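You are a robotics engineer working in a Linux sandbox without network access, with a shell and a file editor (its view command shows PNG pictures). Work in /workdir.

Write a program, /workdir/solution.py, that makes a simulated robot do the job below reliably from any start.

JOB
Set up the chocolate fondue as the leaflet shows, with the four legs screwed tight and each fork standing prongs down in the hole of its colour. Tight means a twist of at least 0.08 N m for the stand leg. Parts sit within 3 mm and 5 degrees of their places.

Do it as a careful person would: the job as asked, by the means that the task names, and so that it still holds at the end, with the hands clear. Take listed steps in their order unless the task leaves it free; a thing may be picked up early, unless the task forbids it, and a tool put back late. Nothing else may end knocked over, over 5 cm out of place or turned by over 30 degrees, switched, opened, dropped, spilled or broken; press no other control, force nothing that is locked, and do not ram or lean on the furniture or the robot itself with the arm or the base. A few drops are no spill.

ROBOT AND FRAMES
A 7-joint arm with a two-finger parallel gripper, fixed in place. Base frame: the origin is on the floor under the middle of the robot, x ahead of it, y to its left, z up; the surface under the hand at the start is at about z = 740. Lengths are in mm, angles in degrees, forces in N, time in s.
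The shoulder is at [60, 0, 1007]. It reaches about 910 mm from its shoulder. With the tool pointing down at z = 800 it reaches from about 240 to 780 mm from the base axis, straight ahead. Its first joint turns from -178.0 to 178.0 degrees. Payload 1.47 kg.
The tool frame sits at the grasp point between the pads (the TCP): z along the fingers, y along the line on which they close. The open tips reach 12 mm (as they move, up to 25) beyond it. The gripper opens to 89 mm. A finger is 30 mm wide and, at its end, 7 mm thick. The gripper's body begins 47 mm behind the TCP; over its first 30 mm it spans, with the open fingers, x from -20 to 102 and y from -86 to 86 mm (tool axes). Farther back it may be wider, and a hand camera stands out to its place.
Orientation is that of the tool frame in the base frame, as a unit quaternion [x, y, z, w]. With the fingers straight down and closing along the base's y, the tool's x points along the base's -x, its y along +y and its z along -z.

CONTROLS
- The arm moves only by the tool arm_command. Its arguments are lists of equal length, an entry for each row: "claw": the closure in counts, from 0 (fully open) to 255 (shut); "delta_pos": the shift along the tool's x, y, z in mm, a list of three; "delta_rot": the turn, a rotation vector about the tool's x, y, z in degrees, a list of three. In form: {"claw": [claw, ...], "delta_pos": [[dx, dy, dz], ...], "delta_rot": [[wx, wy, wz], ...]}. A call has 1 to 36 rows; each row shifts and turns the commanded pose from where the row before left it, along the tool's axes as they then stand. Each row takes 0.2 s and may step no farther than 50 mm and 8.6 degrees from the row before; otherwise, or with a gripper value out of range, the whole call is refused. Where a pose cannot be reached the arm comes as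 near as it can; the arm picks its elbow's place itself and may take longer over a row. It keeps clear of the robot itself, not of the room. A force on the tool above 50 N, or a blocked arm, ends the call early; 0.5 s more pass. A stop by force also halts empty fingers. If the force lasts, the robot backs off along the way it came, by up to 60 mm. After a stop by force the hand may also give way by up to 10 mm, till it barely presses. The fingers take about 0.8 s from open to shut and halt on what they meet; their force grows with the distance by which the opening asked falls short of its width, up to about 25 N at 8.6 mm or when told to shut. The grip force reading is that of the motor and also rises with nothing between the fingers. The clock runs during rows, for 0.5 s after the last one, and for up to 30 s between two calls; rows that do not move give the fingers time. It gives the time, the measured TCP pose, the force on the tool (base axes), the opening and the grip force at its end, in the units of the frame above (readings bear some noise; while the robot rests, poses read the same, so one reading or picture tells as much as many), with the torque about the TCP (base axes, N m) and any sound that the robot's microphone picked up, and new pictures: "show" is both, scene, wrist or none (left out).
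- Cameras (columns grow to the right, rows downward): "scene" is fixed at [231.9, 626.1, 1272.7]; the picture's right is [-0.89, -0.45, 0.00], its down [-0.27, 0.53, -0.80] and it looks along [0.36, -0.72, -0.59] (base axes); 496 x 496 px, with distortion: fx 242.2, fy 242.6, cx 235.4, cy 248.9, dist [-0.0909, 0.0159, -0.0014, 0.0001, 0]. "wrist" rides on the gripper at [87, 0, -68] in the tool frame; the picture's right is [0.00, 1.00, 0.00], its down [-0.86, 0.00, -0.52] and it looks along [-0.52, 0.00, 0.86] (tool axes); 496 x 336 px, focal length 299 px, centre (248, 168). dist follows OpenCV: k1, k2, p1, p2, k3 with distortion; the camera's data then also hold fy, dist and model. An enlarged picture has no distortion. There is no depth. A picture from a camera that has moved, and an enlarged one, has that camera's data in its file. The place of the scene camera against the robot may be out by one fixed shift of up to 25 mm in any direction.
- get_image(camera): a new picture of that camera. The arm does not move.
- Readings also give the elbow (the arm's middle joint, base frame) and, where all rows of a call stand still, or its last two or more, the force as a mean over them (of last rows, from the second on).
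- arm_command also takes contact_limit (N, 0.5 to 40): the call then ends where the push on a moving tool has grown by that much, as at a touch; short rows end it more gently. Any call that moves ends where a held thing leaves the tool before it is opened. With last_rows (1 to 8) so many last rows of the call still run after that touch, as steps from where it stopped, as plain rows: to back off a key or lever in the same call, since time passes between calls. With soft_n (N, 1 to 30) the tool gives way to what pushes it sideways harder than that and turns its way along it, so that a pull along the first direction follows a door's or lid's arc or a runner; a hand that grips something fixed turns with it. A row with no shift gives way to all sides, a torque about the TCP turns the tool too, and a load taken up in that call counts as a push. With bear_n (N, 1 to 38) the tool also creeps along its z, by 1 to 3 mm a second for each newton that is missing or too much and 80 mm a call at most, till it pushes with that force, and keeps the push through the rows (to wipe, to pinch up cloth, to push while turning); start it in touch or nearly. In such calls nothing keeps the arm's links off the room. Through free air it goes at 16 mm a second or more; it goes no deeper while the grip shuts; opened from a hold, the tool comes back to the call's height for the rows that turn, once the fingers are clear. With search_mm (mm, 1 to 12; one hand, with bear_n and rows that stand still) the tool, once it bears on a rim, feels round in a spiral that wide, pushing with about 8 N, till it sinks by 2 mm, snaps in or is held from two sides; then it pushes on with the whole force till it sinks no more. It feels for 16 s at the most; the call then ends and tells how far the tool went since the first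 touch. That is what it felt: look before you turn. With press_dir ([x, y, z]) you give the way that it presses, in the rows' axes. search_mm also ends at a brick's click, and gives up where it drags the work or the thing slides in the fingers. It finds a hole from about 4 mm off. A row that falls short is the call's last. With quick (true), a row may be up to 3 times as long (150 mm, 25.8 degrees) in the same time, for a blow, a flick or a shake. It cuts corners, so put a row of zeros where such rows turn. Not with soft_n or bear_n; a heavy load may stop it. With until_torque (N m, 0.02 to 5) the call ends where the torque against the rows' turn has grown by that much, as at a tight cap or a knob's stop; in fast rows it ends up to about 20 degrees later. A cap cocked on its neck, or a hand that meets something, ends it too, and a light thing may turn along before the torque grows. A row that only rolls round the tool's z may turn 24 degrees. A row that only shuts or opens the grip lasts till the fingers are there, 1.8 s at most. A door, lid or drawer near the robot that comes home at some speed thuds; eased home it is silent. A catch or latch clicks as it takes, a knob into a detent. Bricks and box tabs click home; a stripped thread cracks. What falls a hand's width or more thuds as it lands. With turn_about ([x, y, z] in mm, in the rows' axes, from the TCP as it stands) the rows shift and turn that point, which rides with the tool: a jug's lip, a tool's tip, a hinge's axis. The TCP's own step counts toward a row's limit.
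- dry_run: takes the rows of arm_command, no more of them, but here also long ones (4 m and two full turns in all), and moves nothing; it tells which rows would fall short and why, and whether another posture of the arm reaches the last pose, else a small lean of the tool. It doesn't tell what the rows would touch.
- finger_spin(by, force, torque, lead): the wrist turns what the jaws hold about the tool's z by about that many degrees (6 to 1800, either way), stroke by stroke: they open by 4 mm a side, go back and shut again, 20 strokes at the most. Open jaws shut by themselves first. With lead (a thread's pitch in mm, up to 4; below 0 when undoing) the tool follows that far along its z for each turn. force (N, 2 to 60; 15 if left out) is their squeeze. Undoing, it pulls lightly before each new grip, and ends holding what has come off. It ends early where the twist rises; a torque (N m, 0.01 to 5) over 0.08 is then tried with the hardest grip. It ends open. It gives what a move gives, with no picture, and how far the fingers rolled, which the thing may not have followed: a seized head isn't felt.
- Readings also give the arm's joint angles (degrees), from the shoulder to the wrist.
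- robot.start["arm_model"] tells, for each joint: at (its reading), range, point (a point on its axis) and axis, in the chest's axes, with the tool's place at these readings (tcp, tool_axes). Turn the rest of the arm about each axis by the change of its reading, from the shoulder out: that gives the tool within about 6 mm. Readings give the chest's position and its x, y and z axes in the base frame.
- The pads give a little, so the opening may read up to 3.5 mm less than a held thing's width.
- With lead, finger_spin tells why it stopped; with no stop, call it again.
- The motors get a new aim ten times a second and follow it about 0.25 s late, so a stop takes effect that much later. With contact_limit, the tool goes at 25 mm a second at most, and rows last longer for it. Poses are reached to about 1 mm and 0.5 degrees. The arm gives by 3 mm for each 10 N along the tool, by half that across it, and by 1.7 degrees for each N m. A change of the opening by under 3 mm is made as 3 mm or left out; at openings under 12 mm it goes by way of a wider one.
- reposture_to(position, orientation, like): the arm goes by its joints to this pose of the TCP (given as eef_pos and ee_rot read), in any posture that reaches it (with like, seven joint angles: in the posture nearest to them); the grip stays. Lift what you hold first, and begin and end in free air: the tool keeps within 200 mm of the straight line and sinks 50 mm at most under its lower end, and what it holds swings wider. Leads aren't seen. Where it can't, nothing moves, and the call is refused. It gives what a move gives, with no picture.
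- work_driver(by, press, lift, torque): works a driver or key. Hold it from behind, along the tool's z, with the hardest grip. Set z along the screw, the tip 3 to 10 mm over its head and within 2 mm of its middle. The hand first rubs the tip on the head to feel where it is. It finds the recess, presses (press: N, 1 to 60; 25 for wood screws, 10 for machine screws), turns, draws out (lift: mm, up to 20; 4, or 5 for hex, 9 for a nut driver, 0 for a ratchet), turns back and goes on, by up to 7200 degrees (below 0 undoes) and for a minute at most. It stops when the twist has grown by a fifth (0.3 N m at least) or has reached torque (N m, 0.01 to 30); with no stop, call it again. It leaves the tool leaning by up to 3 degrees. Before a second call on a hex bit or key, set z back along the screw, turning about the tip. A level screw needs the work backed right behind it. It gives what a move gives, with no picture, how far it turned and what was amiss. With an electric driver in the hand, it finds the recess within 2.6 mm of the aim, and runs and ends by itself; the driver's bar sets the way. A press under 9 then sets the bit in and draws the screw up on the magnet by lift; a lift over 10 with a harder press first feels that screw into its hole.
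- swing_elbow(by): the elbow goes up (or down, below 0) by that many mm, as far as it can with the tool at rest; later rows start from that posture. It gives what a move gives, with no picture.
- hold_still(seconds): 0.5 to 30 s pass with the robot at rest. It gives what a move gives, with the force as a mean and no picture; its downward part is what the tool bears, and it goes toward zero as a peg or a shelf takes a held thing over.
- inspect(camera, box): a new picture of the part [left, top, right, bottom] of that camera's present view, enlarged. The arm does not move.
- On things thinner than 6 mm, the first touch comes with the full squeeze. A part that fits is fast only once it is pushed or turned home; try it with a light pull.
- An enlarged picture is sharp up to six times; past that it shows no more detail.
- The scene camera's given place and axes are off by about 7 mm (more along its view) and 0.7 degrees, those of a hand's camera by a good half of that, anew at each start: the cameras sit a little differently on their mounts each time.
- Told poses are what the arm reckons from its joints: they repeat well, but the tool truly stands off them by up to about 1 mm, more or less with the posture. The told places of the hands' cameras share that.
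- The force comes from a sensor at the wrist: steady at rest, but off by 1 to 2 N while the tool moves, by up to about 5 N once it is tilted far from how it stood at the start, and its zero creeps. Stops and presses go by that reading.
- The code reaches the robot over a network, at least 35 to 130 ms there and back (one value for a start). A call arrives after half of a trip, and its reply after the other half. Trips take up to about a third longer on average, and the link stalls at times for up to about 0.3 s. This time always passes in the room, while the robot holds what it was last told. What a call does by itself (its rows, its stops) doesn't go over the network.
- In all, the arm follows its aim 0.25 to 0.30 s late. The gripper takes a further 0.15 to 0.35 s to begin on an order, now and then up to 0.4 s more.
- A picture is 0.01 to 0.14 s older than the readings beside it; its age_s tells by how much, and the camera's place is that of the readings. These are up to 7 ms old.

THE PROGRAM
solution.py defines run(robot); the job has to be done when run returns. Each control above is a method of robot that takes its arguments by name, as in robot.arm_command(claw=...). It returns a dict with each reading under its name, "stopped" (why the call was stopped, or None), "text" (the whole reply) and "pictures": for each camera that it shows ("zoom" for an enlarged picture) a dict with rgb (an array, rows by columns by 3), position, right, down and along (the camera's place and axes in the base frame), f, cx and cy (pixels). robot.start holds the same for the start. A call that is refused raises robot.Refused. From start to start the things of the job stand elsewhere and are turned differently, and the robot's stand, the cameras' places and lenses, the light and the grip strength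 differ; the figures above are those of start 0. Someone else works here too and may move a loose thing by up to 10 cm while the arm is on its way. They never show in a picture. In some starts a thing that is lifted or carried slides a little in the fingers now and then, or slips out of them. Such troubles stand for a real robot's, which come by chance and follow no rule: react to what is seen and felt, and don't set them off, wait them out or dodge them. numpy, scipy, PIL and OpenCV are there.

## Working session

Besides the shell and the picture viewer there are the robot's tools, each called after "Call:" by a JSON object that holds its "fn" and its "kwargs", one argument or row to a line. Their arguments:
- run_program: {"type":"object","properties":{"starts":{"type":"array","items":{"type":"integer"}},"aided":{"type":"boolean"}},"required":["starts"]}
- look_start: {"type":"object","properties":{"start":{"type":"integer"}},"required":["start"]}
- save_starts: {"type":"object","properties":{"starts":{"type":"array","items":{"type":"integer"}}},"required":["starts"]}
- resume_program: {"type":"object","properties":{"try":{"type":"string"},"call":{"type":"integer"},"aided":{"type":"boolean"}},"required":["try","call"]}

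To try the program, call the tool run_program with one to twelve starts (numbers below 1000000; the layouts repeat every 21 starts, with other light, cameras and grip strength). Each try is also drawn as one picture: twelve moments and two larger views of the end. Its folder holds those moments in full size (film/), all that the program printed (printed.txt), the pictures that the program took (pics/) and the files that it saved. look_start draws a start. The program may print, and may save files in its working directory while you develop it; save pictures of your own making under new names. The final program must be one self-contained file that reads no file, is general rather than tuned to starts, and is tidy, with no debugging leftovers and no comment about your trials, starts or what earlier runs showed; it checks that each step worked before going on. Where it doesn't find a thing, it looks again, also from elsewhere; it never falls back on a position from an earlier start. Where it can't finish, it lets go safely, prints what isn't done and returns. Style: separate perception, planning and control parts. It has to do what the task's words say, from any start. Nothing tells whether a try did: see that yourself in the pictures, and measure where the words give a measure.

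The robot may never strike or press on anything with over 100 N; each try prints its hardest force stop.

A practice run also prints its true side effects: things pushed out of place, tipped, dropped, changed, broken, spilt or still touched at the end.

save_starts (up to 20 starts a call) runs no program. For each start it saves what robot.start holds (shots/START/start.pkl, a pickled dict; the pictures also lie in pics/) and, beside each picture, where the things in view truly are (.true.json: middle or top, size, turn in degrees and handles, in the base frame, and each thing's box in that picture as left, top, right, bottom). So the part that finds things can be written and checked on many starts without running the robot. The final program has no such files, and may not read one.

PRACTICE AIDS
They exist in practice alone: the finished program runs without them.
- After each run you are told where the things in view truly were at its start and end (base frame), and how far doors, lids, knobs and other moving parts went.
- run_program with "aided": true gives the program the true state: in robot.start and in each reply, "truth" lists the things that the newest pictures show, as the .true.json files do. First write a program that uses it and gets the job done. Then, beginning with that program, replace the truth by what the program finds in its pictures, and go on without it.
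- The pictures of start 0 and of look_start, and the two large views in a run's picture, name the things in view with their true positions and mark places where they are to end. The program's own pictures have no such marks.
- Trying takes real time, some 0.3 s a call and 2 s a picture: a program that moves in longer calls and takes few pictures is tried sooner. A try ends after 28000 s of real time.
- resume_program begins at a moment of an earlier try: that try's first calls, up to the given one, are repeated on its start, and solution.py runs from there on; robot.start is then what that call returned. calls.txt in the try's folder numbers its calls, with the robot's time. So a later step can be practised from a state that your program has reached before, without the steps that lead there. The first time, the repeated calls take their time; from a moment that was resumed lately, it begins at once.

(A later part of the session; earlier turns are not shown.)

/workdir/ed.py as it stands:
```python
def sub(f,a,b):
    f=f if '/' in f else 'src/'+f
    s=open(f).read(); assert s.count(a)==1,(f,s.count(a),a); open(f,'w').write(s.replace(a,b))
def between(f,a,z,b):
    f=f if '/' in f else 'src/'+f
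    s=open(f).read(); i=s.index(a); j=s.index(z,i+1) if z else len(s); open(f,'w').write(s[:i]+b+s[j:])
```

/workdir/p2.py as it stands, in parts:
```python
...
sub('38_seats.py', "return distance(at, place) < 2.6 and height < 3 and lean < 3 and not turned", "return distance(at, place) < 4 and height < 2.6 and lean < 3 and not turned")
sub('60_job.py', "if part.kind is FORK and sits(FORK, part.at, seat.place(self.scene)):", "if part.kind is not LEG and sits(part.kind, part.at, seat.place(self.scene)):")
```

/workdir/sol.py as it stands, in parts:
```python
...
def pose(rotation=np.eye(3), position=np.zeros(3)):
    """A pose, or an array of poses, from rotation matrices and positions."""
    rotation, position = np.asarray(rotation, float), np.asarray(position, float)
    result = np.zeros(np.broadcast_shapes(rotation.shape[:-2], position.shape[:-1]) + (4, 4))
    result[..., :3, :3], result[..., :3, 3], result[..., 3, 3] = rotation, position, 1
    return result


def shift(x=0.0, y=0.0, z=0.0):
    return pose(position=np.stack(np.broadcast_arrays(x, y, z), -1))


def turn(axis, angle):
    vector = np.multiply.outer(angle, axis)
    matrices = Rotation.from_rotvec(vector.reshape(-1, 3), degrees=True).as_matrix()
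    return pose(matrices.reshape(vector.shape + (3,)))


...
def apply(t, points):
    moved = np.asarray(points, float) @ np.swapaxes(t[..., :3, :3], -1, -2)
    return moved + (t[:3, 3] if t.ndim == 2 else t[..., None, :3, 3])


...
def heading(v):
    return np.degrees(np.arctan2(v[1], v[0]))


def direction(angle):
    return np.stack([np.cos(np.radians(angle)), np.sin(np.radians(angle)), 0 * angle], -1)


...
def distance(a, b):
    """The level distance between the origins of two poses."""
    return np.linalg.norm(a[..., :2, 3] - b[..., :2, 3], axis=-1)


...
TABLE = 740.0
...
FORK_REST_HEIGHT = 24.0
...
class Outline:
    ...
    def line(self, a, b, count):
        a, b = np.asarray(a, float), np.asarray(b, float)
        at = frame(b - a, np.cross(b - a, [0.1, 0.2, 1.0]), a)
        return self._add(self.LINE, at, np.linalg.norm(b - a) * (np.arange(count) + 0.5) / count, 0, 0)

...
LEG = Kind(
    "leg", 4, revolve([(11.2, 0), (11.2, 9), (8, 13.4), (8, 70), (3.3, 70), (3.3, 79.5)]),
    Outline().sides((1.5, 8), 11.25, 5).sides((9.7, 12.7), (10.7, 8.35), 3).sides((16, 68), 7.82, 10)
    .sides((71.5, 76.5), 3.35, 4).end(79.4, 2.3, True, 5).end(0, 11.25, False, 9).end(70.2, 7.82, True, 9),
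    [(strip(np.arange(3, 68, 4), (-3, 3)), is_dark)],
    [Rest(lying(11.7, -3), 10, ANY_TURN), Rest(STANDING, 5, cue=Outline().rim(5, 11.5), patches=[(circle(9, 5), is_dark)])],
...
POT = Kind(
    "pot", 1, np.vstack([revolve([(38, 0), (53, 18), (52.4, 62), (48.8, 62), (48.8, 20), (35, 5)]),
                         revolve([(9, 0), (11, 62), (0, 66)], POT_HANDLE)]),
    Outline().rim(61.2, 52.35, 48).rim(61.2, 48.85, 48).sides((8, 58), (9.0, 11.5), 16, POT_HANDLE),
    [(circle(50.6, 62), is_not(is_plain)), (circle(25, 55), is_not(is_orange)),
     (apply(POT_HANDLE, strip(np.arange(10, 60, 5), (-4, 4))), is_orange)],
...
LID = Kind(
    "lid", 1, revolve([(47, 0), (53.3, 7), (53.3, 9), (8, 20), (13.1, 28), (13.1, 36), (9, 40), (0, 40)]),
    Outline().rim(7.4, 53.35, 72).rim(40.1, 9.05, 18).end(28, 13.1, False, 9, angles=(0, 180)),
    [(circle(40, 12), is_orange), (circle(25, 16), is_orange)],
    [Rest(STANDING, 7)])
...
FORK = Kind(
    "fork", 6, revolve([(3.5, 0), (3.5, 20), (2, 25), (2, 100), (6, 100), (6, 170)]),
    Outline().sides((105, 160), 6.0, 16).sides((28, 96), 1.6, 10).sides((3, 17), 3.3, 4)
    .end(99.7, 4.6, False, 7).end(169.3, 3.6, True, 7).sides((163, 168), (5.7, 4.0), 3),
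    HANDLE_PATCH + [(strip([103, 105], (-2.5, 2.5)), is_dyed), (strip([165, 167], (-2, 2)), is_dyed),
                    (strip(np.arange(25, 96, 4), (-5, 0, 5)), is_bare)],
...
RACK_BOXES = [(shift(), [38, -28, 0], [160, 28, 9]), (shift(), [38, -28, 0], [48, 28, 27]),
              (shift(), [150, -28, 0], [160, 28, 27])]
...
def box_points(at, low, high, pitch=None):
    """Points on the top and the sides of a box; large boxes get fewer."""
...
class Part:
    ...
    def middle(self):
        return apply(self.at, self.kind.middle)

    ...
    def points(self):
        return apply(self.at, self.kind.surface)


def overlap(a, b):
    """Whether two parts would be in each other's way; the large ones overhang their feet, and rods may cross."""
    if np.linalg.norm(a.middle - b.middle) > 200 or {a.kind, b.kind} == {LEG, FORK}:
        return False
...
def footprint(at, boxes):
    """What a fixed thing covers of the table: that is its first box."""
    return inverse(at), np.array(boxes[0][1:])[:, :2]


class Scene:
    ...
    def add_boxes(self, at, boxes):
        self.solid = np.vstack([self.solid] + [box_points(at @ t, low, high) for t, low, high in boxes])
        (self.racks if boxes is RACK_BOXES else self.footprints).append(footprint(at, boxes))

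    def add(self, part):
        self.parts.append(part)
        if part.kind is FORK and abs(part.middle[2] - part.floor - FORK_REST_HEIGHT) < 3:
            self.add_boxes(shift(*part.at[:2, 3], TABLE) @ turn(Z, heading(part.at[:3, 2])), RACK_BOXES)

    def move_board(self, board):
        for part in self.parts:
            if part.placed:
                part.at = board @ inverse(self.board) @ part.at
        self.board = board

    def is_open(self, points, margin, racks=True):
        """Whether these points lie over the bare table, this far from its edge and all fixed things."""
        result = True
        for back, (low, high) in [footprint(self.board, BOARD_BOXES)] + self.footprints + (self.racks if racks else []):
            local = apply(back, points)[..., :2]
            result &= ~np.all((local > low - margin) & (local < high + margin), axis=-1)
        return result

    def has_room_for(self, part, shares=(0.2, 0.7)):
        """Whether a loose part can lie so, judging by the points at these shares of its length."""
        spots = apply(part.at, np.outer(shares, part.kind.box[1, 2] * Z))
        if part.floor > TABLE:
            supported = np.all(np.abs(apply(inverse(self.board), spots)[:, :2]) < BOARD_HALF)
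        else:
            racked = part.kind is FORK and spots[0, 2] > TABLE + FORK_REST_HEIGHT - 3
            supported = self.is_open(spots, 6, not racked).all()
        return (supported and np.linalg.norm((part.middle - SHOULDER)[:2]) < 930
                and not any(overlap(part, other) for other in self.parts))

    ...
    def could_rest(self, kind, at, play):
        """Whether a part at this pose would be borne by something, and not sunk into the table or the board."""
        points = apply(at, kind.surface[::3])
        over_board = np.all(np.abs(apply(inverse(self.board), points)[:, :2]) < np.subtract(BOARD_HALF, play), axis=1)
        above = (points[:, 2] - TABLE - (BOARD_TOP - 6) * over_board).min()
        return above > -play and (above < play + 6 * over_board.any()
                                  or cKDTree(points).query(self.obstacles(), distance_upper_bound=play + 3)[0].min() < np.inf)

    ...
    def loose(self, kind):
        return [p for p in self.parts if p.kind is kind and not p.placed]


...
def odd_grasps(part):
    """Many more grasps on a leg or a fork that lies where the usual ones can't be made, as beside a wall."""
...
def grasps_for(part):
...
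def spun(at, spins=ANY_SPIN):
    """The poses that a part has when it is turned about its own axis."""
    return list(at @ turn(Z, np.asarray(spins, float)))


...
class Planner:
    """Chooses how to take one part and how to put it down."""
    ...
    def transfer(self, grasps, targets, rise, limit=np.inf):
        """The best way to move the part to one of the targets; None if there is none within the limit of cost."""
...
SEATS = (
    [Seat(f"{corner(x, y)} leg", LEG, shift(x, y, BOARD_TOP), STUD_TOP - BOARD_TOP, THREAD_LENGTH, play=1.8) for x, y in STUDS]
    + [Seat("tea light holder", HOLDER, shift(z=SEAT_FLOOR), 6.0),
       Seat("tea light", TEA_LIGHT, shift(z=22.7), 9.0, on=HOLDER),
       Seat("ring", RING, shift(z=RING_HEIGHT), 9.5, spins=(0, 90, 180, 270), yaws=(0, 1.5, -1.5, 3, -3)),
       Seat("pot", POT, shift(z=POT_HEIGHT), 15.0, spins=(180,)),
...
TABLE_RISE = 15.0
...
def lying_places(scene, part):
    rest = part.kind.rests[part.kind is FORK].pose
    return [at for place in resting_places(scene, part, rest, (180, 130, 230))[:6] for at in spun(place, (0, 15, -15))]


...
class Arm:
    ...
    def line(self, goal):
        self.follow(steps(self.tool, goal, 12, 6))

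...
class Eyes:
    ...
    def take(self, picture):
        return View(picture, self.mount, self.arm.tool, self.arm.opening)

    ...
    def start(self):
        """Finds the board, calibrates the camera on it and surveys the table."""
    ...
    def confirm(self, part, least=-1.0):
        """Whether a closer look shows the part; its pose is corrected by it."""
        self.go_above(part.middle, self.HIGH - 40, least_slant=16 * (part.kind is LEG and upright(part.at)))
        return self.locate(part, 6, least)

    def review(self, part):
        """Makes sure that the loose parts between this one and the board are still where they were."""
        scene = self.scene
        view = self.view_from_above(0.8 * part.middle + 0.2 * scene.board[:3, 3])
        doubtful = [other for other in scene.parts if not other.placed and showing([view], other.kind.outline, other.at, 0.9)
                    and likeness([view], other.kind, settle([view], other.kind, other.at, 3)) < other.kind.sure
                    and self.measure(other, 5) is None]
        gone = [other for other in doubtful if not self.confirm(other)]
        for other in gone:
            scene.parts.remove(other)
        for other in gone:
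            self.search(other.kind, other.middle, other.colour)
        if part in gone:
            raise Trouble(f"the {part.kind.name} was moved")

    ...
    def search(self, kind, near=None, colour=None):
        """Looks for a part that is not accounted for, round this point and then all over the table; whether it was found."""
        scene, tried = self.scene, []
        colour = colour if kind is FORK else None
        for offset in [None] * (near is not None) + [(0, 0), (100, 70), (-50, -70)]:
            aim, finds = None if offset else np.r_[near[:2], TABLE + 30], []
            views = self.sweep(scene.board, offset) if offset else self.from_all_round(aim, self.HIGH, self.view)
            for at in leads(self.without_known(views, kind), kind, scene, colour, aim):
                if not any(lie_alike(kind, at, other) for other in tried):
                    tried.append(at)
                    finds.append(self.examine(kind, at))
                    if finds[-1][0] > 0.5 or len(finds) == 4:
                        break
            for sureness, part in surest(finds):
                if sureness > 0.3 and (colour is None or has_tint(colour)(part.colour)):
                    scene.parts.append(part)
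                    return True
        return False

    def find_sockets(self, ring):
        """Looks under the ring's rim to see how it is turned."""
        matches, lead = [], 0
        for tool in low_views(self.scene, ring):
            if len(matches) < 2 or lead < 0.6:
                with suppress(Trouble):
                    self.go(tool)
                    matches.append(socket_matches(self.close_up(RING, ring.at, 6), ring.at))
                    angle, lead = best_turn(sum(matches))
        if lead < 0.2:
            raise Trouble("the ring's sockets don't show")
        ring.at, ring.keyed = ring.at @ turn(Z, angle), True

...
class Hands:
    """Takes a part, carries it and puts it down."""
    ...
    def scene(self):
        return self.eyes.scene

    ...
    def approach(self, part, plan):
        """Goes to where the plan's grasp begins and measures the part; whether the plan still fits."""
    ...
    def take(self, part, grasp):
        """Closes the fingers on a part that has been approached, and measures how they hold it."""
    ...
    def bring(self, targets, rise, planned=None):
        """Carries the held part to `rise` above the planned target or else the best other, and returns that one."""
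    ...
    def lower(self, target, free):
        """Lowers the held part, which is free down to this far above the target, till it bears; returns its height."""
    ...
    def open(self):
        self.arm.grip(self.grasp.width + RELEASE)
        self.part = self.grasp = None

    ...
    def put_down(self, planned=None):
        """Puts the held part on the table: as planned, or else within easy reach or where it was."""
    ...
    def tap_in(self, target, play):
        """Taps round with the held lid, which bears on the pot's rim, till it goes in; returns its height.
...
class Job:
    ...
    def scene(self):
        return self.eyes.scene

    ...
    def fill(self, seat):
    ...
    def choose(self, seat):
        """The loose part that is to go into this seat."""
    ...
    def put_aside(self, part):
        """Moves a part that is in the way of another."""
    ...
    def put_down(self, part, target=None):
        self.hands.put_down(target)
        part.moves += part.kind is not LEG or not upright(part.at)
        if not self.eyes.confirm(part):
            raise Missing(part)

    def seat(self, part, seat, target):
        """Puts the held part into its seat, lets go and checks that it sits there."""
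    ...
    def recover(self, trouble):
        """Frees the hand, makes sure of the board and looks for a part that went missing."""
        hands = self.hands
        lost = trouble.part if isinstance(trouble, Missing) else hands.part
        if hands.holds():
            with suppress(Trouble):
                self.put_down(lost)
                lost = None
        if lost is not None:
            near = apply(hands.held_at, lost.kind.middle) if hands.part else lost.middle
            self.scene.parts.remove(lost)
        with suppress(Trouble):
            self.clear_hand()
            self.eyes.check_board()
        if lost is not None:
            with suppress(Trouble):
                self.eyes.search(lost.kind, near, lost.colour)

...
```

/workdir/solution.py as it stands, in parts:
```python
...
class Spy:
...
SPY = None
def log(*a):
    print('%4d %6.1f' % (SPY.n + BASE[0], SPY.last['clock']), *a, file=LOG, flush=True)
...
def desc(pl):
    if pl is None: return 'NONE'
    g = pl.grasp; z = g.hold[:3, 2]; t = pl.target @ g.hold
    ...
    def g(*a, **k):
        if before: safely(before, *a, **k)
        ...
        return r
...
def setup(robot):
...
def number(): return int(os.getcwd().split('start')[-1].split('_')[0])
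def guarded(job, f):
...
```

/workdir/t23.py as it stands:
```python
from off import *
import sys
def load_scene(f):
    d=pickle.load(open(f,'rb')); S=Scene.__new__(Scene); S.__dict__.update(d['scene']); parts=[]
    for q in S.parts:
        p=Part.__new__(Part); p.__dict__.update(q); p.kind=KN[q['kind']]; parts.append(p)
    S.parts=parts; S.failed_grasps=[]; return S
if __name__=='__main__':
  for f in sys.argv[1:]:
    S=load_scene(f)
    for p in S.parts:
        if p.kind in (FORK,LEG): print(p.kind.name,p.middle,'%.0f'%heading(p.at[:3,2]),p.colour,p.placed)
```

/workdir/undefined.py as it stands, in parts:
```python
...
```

```bash
cd /workdir && grep -n "racks\|\.solid\|scene.add\b\|scene.add(\|add_boxes" src/*.py dev.py e*.py | cut -c1-170; sed -n 75,251p src/35_plan.py
```

```text
src/25_board.py:212:        self.parts, self.footprints, self.racks, self.solid = [], [], [], np.zeros((0, 3))
src/25_board.py:215:    def add_boxes(self, at, boxes):
src/25_board.py:216:        self.solid = np.vstack([self.solid] + [box_points(at @ t, low, high) for t, low, high in boxes])
src/25_board.py:217:        (self.racks if boxes is RACK_BOXES else self.footprints).append(footprint(at, boxes))
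src/25_board.py:222:            self.add_boxes(shift(*part.at[:2, 3], TABLE) @ turn(Z, heading(part.at[:3, 2])), RACK_BOXES)
src/25_board.py:230:    def is_open(self, points, margin, racks=True):
src/25_board.py:233:        for back, (low, high) in [footprint(self.board, BOARD_BOXES)] + self.footprints + (self.racks if racks else []):
src/25_board.py:264:        return np.vstack([self.solid, apply(self.board, self.BOARD_POINTS)]
src/45_eyes.py:76:            scene.add_boxes(find_fixture(views, fixture, board), fixture.boxes)
src/45_eyes.py:98:                    scene.add(part)

    def positions(self, shares):
        a, b = self.a, self.b
        radius = np.interp(shares, [0, 1], [np.hypot(*a[:2]), np.hypot(*b[:2])])
        return SHOULDER + radius[:, None] * direction(heading(a) + shares * self.arc) + np.outer(a[2] + shares * (b[2] - a[2]), Z)

    def rotations(self, shares):
        return (turn(Z, shares * self.yaw) @ turn(unit(self.swing), shares * np.linalg.norm(self.swing)) @ self.start)[:, :3, :3]

    def rows(self):
        length = np.linalg.norm(self.b - self.a) * (1 + abs(self.arc) / 800)
        shares = np.linspace(0, 1, int(max(length / ROW_LENGTH, self.angle / ROW_ANGLE)) + 2)[1:]
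        return list(pose(self.rotations(shares), self.positions(shares)))


def find_route(start, joints, goal, points, hand, load=NO_LOAD):
    """The lowest clear way (up, across, down) and the posture at its end; None if there is none.

    A load is carried low. An empty hand passes over whatever may stand loose on the table.
    """
    boxes, solid = np.concatenate([hand, load]), np.vstack([points, ROBOT_BASE])
    floor = CLEARANCE if len(load) else LOOSE_TOP + CLEARANCE

    def is_free(tool):
        return lowest(tool, boxes) > floor and gap(solid, tool, boxes, CLEARANCE) >= CLEARANCE

    def way_up(tool, height):
        """Straight up, or slanting toward the robot where that is blocked or out of reach."""
        rise = max(height - tool[2, 3], 0)
        off = shift(z=min(rise, LIFT_OFF)) @ tool
        for slope in (0, 0.3, 0.7, 1.2):
            high = shift(*max(rise - LIFT_OFF, 0) * (Z - slope * direction(bearing_of(tool[:3, 3])))) @ off
            way = steps(off, high, 20, 7)
            if (is_free(high) and np.any(postures(high)[:, 3] > STRAIGHT_ELBOW + 14)
                    and all(gap(points, t, boxes if slope else hand, 2) > 0.5 for t in way)):
                return ([off] + way if rise else []) + [high]
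        return None

    for height in min(start[2, 3], goal[2, 3]) + np.array([0, 20, 40, 70, 100, 140, 190, 250, 320]):
        up, down = way_up(start, height), way_up(goal, height)
        for across in (Sweep(up[-1], down[-1], way).rows() for way in (0, 1) if up and down):
            if all(map(is_free, across)):
                route = up + across + down[::-1] + [goal]
                path = track(joints, route)
                if path and all(arm_is_clear(points[::7], q) for q in path[::-3]):
                    return route, path[-1]
    return None


class Terrain:
    """Maps of the table: how high a travelling thing has to stay, and how much open table there is round each spot."""

    CELL, CORNER, SHAPE = 5.0, np.array([-400.0, -1000.0]), (300, 400)

    def __init__(self, scene, points):
        points = np.vstack([points, ROBOT_BASE])
        top = np.full(self.SHAPE, TABLE, np.float32)
        np.maximum.at(top, self.cells(points), points[:, 2])
        self.height = cv2.dilate(top, cv2.getStructuringElement(cv2.MORPH_ELLIPSE, (7, 7))) + CLEARANCE
        spots = np.column_stack(grid(*map(np.arange, self.SHAPE), [0])) * self.CELL + np.r_[self.CORNER, TABLE]
        in_reach = np.abs(np.linalg.norm((spots - SHOULDER)[:, :2], axis=1) - 520) < 260
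        is_open = (scene.is_open(spots, 0) & in_reach).reshape(self.SHAPE) & (top == TABLE)
        self.room = self.CELL * cv2.distanceTransform(is_open.astype(np.uint8), cv2.DIST_L2, 3)

    def cells(self, points):
        index = np.clip(((points[..., :2] - self.CORNER) / self.CELL + 0.5).astype(int), 0, np.subtract(self.SHAPE, 1))
        return index[..., 0], index[..., 1]


def low_routes(terrain, start, goal, hand, load):
    """Ways from start to goal that hug the table; first those on which a fall of the load would do least harm.

    hand and load are points in the tool frame.
    """
    def durations(positions, turned):
        return np.maximum(np.linalg.norm(np.diff(positions, axis=0), axis=1) / ROW_LENGTH, np.diff(turned) * sweep.angle / ROW_ANGLE)

    shares, found = np.linspace(0, 1, 48), []
    for way in (0, 1):
        sweep, options = Sweep(start, goal, way), []
        for first, last in ((0, 1), (0, 0.6), (0.4, 1)):
            turned = np.clip((shares - first) / (last - first), 0, 1)
            body = np.vstack([load, hand]) @ np.swapaxes(sweep.rotations(turned), 1, 2)
            for power, *bulge in zip(*grid((2, 5), span(240, 60), span(240, 60), [0])):
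                path = sweep.positions(shares) * [1, 1, 0] + np.outer(1 - np.abs(2 * shares - 1) ** power, bulge)
                radii = np.linalg.norm((path - SHOULDER)[:, :2], axis=1)
                if radii.min() < min(270, *radii[[0, -1]]) or radii.max() > max(720, *radii[[0, -1]]):
                    continue
                cells = terrain.cells(body + path[:, None])
                needed = np.maximum((terrain.height[cells] - body[..., 2]).max(1), np.where(shares == 1, goal[2, 3], 0))
                needed[0] = max(needed[0], start[2, 3] + LIFT_OFF)
                times = np.r_[0, np.cumsum(durations(path, turned))]
                path[:, 2] = np.max(needed - ROW_LENGTH * np.maximum(np.abs(times[:, None] - times) - 0.5, 0), axis=1)
                fall = path[:, 2] + body[:, :len(load), 2].mean(1) - TABLE
                crowding = np.clip(1 - terrain.room[cells][:, :len(load)] / (15 + 0.3 * fall[:, None]), 0, 1).mean(1)
                harm = 1 + fall / 50 + 4 * np.minimum(2 * crowding, 1)
                risk = harm[1:] @ durations(path, turned) + (harm[[0, -1]] @ (path[[0, -1], 2] - [start[2, 3], goal[2, 3]])) / 20
                options.append((risk, sweep, path, turned, np.r_[0, np.cumsum(durations(path, turned))]))
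        found += sorted(options, key=lambda option: option[0])[:60]
    for _, sweep, path, turned, times in sorted(found, key=lambda option: option[0]):
        ticks = np.linspace(0, times[-1], int(times[-1]) + 2)
        yield list(pose(sweep.rotations(np.interp(ticks, times, turned)), np.column_stack([np.interp(ticks, times, p) for p in path.T])))


def find_escape(start, joints, points, boxes):
    """A way in small steps to the free air over the table, and the posture there; None if there is none."""
    solid = np.vstack([points, ROBOT_BASE])

    def remaining(tool):
        return max(ALOFT - tool[2, 3], 0) + max(abs(np.hypot(*(tool[:3, 3] - SHOULDER)[:2]) - 470) - 70, 0)

    def room_at(tool):
        return min(lowest(tool, boxes), gap(solid, tool, boxes, 2 * CLEARANCE))

    def moves(tool):
        inward = -direction(bearing_of(tool[:3, 3]))
        for way in (Z, inward, Z + inward, Z - inward, -tool[:3, 2], np.cross(Z, inward), np.cross(inward, Z)):
            yield shift(*20 * unit(way)) @ tool
        if angle_between(tool[:3, 2], -Z) > 7:
            yield tool @ turn(unit(np.cross(Z, -tool[2, :3])), 7)

    queue, seen, order = [(0, 0, [start], joints, room_at(start))], set(), itertools.count(1)
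    while queue and len(seen) < 4000:
        _, _, way, joints, room = heapq.heappop(queue)
        if remaining(way[-1]) == 0:
            return way, joints
        for tool in moves(way[-1]):
            key = (*np.round(tool[:3, 3] / 10), *np.round(tool[:3, 2] * 10))
            more = room_at(tool)
            path = key not in seen and more >= min(room - 0.2, CLEARANCE) and track(joints, [tool])
            if path and arm_is_clear(points[::7], path[0]):
                seen.add(key)
                rank = remaining(tool) + 0.5 * strain(path[0]) + 2 * len(way) - more
                heapq.heappush(queue, (rank, next(order), way + [tool], path[0], more))
    return None


def looking_at(point, range_, bearing, slant, roll=0.0):
    """The tool's pose for a camera that looks at point, toward the bearing and this far off plumb."""
    camera = turn(Z, bearing) @ turn(Y, -slant) @ turn(Z, roll) @ frame(-Z, -Y)
    return pose(position=point) @ camera @ shift(z=-range_) @ inverse(CAMERA_IN_TOOL)


def bearing_of(point):
    return heading(point - SHOULDER)


def overhead(point, range_, points, yaw=None, least_slant=0):
    """An easy pose, well clear of the points, from which the camera looks down at a point.

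    The picture's top is toward yaw, or else away from the robot.
    """
    bearing = bearing_of(point)
    options = []
    for slant, farther in itertools.product((0, 8, -8, 16, -16, 24, -24, 32, -32, 42), (0, 50, 100)):
        tool = looking_at(point, range_ + farther, bearing, slant, 0 if yaw is None else wrap(yaw - bearing))
        joints = easiest_posture(tool)
        if joints is not None and abs(slant) >= least_slant and gap(points, tool, hand_boxes(FULL_OPENING), 25) >= 25:
            options.append((strain(joints) + 2 * abs(slant) + max(0, 25 - joints[5]) + farther, slant, tool))
    if not options:
        raise Trouble("a view is out of reach")
    return min(options, key=lambda option: option[:2])[2]


def all_round(point, range_, points):
    """Up to four easy poses from which the camera looks at a point from different sides, the first from above."""
    def sight(tool):
        return tool[:3, :3] @ CAMERA_IN_TOOL[:3, 2]

    chosen = [overhead(point, range_, points)]
    for slant, offset in itertools.product((22, 36, 50), (90, -90, 0, 180, 45, -45)):
        tool = looking_at(point, range_, bearing_of(point) + offset, slant, -offset)
        if len(chosen) < 4 and all(angle_between(sight(tool), sight(other)) > 18 for other in chosen):
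            joints = easiest_posture(tool)
            if joints is not None and strain(joints) < 110 and gap(points, tool, hand_boxes(FULL_OPENING), 25) >= 25:
                chosen.append(tool)
    return chosen
```

```bash
cd /workdir && cat > p4.py <<'EOF'
from ed import *
between('25_board.py', '        self.parts, self.footprints, self.racks', '    def move_board', '''        self.parts, self.failed_grasps = [], []
        self.footprints, self.solid = [], np.zeros((0, 3))
        self.racks, self.rack_points = [], np.zeros((0, 3))

    def add_fixture(self, at, boxes):
        self.solid = np.vstack([self.solid] + [box_points(at @ t, low, high) for t, low, high in boxes])
        self.footprints.append(footprint(at, boxes))

    def note_rack(self):
        """Takes the forks' rack to stand under those of them that lie at its height."""
        places = [shift(*part.at[:2, 3], TABLE) @ turn(Z, heading(part.at[:3, 2])) for part in self.parts if part.in_rack]
        if places:
            self.racks = [footprint(at, RACK_BOXES) for at in places]
            self.rack_points = np.vstack([box_points(at, low, high) for at in places for _, low, high in RACK_BOXES])

''')
sub('25_board.py', "np.vstack([self.solid, apply(self.board, self.BOARD_POINTS)]", "np.vstack([self.solid, self.rack_points, apply(self.board, self.BOARD_POINTS)]")
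sub('25_board.py', '''        return apply(self.at, self.kind.surface)
''', '''        return apply(self.at, self.kind.surface)

    @property
    def in_rack(self):
        return self.kind is FORK and abs(self.middle[2] - TABLE - FORK_REST_HEIGHT) < 3 and abs(self.at[2, 2]) < 0.05
''')
sub('25_board.py', '''            racked = part.kind is FORK and spots[0, 2] > TABLE + FORK_REST_HEIGHT - 3
            supported = self.is_open(spots, 6, not racked).all()''', '''            supported = self.is_open(spots, 6, not part.in_rack).all()''')
sub('25_board.py', '''        return above > -play and (above < play + 6 * over_board.any()
''', '''        return above > -play and (above < play + 6 * over_board.any() or Part(kind, at).in_rack
''')
sub('45_eyes.py', "scene.add_boxes(", "scene.add_fixture(")
sub('45_eyes.py', "                    scene.add(part)\n", "                    scene.parts.append(part)\n                    scene.note_rack()\n")
sub('45_eyes.py', "            self.search(other.kind, other.middle, other.colour)\n", "            self.find_again(other)\n")
sub('45_eyes.py', '''    def find_sockets(''', '''    def find_again(self, lost):
        """Looks for a part that has gone from its pose. A fork may have been moved together with its rack."""
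        if self.search(lost.kind, lost.middle, lost.colour):
            found = self.scene.parts[-1]
            if lost.in_rack and found.in_rack and distance(lost.at, found.at) > 10:
                self.scene.note_rack()

    def find_sockets(''')
sub('60_job.py', "            near = apply(hands.held_at, lost.kind.middle) if hands.part else lost.middle\n", "            lost.at = hands.held_at if hands.part else lost.at\n")
sub('60_job.py', "self.eyes.search(lost.kind, near, lost.colour)", "self.eyes.find_again(lost)")
sub('./t23.py', "S.parts=parts;", "S.__dict__.setdefault('rack_points',np.zeros((0,3))); S.parts=parts;")
EOF
python3 p4.py; python3 build.py; python3 undefined.py sol.py; cat > e11.py <<'EOF'
# odd grasps, fork insertion, lid taps, holder check
RNG = np.random.default_rng(number())
_stick = Hands.stick_in; _gauge = Hands.gauge; ERR = [0]; SEEN = {}
def gauge(s):
    _gauge(s)
    if ERR[0] and s.part.kind is FORK:
        s.grasp = replace(s.grasp, hold=s.grasp.hold @ shift(z=15) @ turn(Y, ERR[0]) @ shift(z=-15)); log('INJECT', ERR[0]); ERR[0] = 0
Hands.gauge = gauge
def stick(s, seat, target):
    if SEEN.get(seat.name) is None: SEEN[seat.name] = 1; ERR[0] = [0, 0, 0, 0, 0, 1.5, -1.5, 2.5, -2.5][RNG.integers(9)]
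    return _stick(s, seat, target)
Hands.stick_in = stick
def odd(job, part, width):
    sc, h = job.scene, job.hands
    for _ in range(3):
        G = [g for g in odd_grasps(part) if g.width == width]; G = [G[i] for i in RNG.choice(len(G), 60)]
        plan = Planner(sc, part).transfer(G, lying_places(sc, part), TABLE_RISE); log('ODD', part.kind.name, desc(plan))
        if plan is None: return
        if h.approach(part, plan):
            h.take(part, plan.grasp); job.put_down(part, plan.target); log('ODD OK'); return
def lidtest(job):
    sc, arm, h = job.scene, job.arm, job.hands; part, under = sc.loose(LID)[0], sc.loose(POT)[0]
    job.eyes.confirm(under); job.eyes.confirm(part)
    for _ in range(3):
        plan = Planner(sc, part).transfer(grasps_for(part), spun(shift(z=54.5) @ under.at), 36)
        if plan is None: return log('no plan')
        if h.approach(part, plan): break
    h.take(part, plan.grasp); target = h.bring([plan.target], 36, plan.target); h.gauge()
    for r in (0, 2, 2.5, 3, 2):
        t = shift(*r * direction(RNG.uniform(0, 360))) @ target; log('LID offset', (t - target)[:2, 3])
        height = h.lower(t, 14)
        if height > 2.5: height = h.tap_in(t, 2.5)
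        log('LID end %.1f' % height, (h.held_at - target)[:2, 3]); arm.line(shift(z=20 - height) @ arm.tool)
    arm.line(shift(z=16) @ arm.tool); job.put_down(part)
def run(robot):
    job = setup(robot)
    def attempt(f):
        try: f()
        except Trouble as t: job.recover(t)
    def go():
        job.eyes.start(); sc = job.scene; m = number() % 3; forks = [s for s in SEATS if s.kind is FORK]
        if m == 0:
            pick = lambda: min(sc.loose(FORK), key=lambda p: p.middle[2])
            attempt(lambda: job.put_aside(job.choose(forks[0])))
            for w in (70, 4, 70, 4): attempt(lambda: odd(job, pick(), w))
            job.fill(forks[0])
        if m == 1:
            for i in range(2): attempt(lambda: odd(job, sc.loose(LEG)[i], 79.5))
            job.fill(SEATS[4]); attempt(lambda: lidtest(job))
        for s in forks[m == 0:]:
            if SPY.last['clock'] < 470: job.fill(s)
    guarded(job, go)
EOF
python3 build.py dev e11; python3 -c "
import ast;ast.parse(open('solution.py').read())"
```

```text
unused globals: ['corner']
unused methods: []
```

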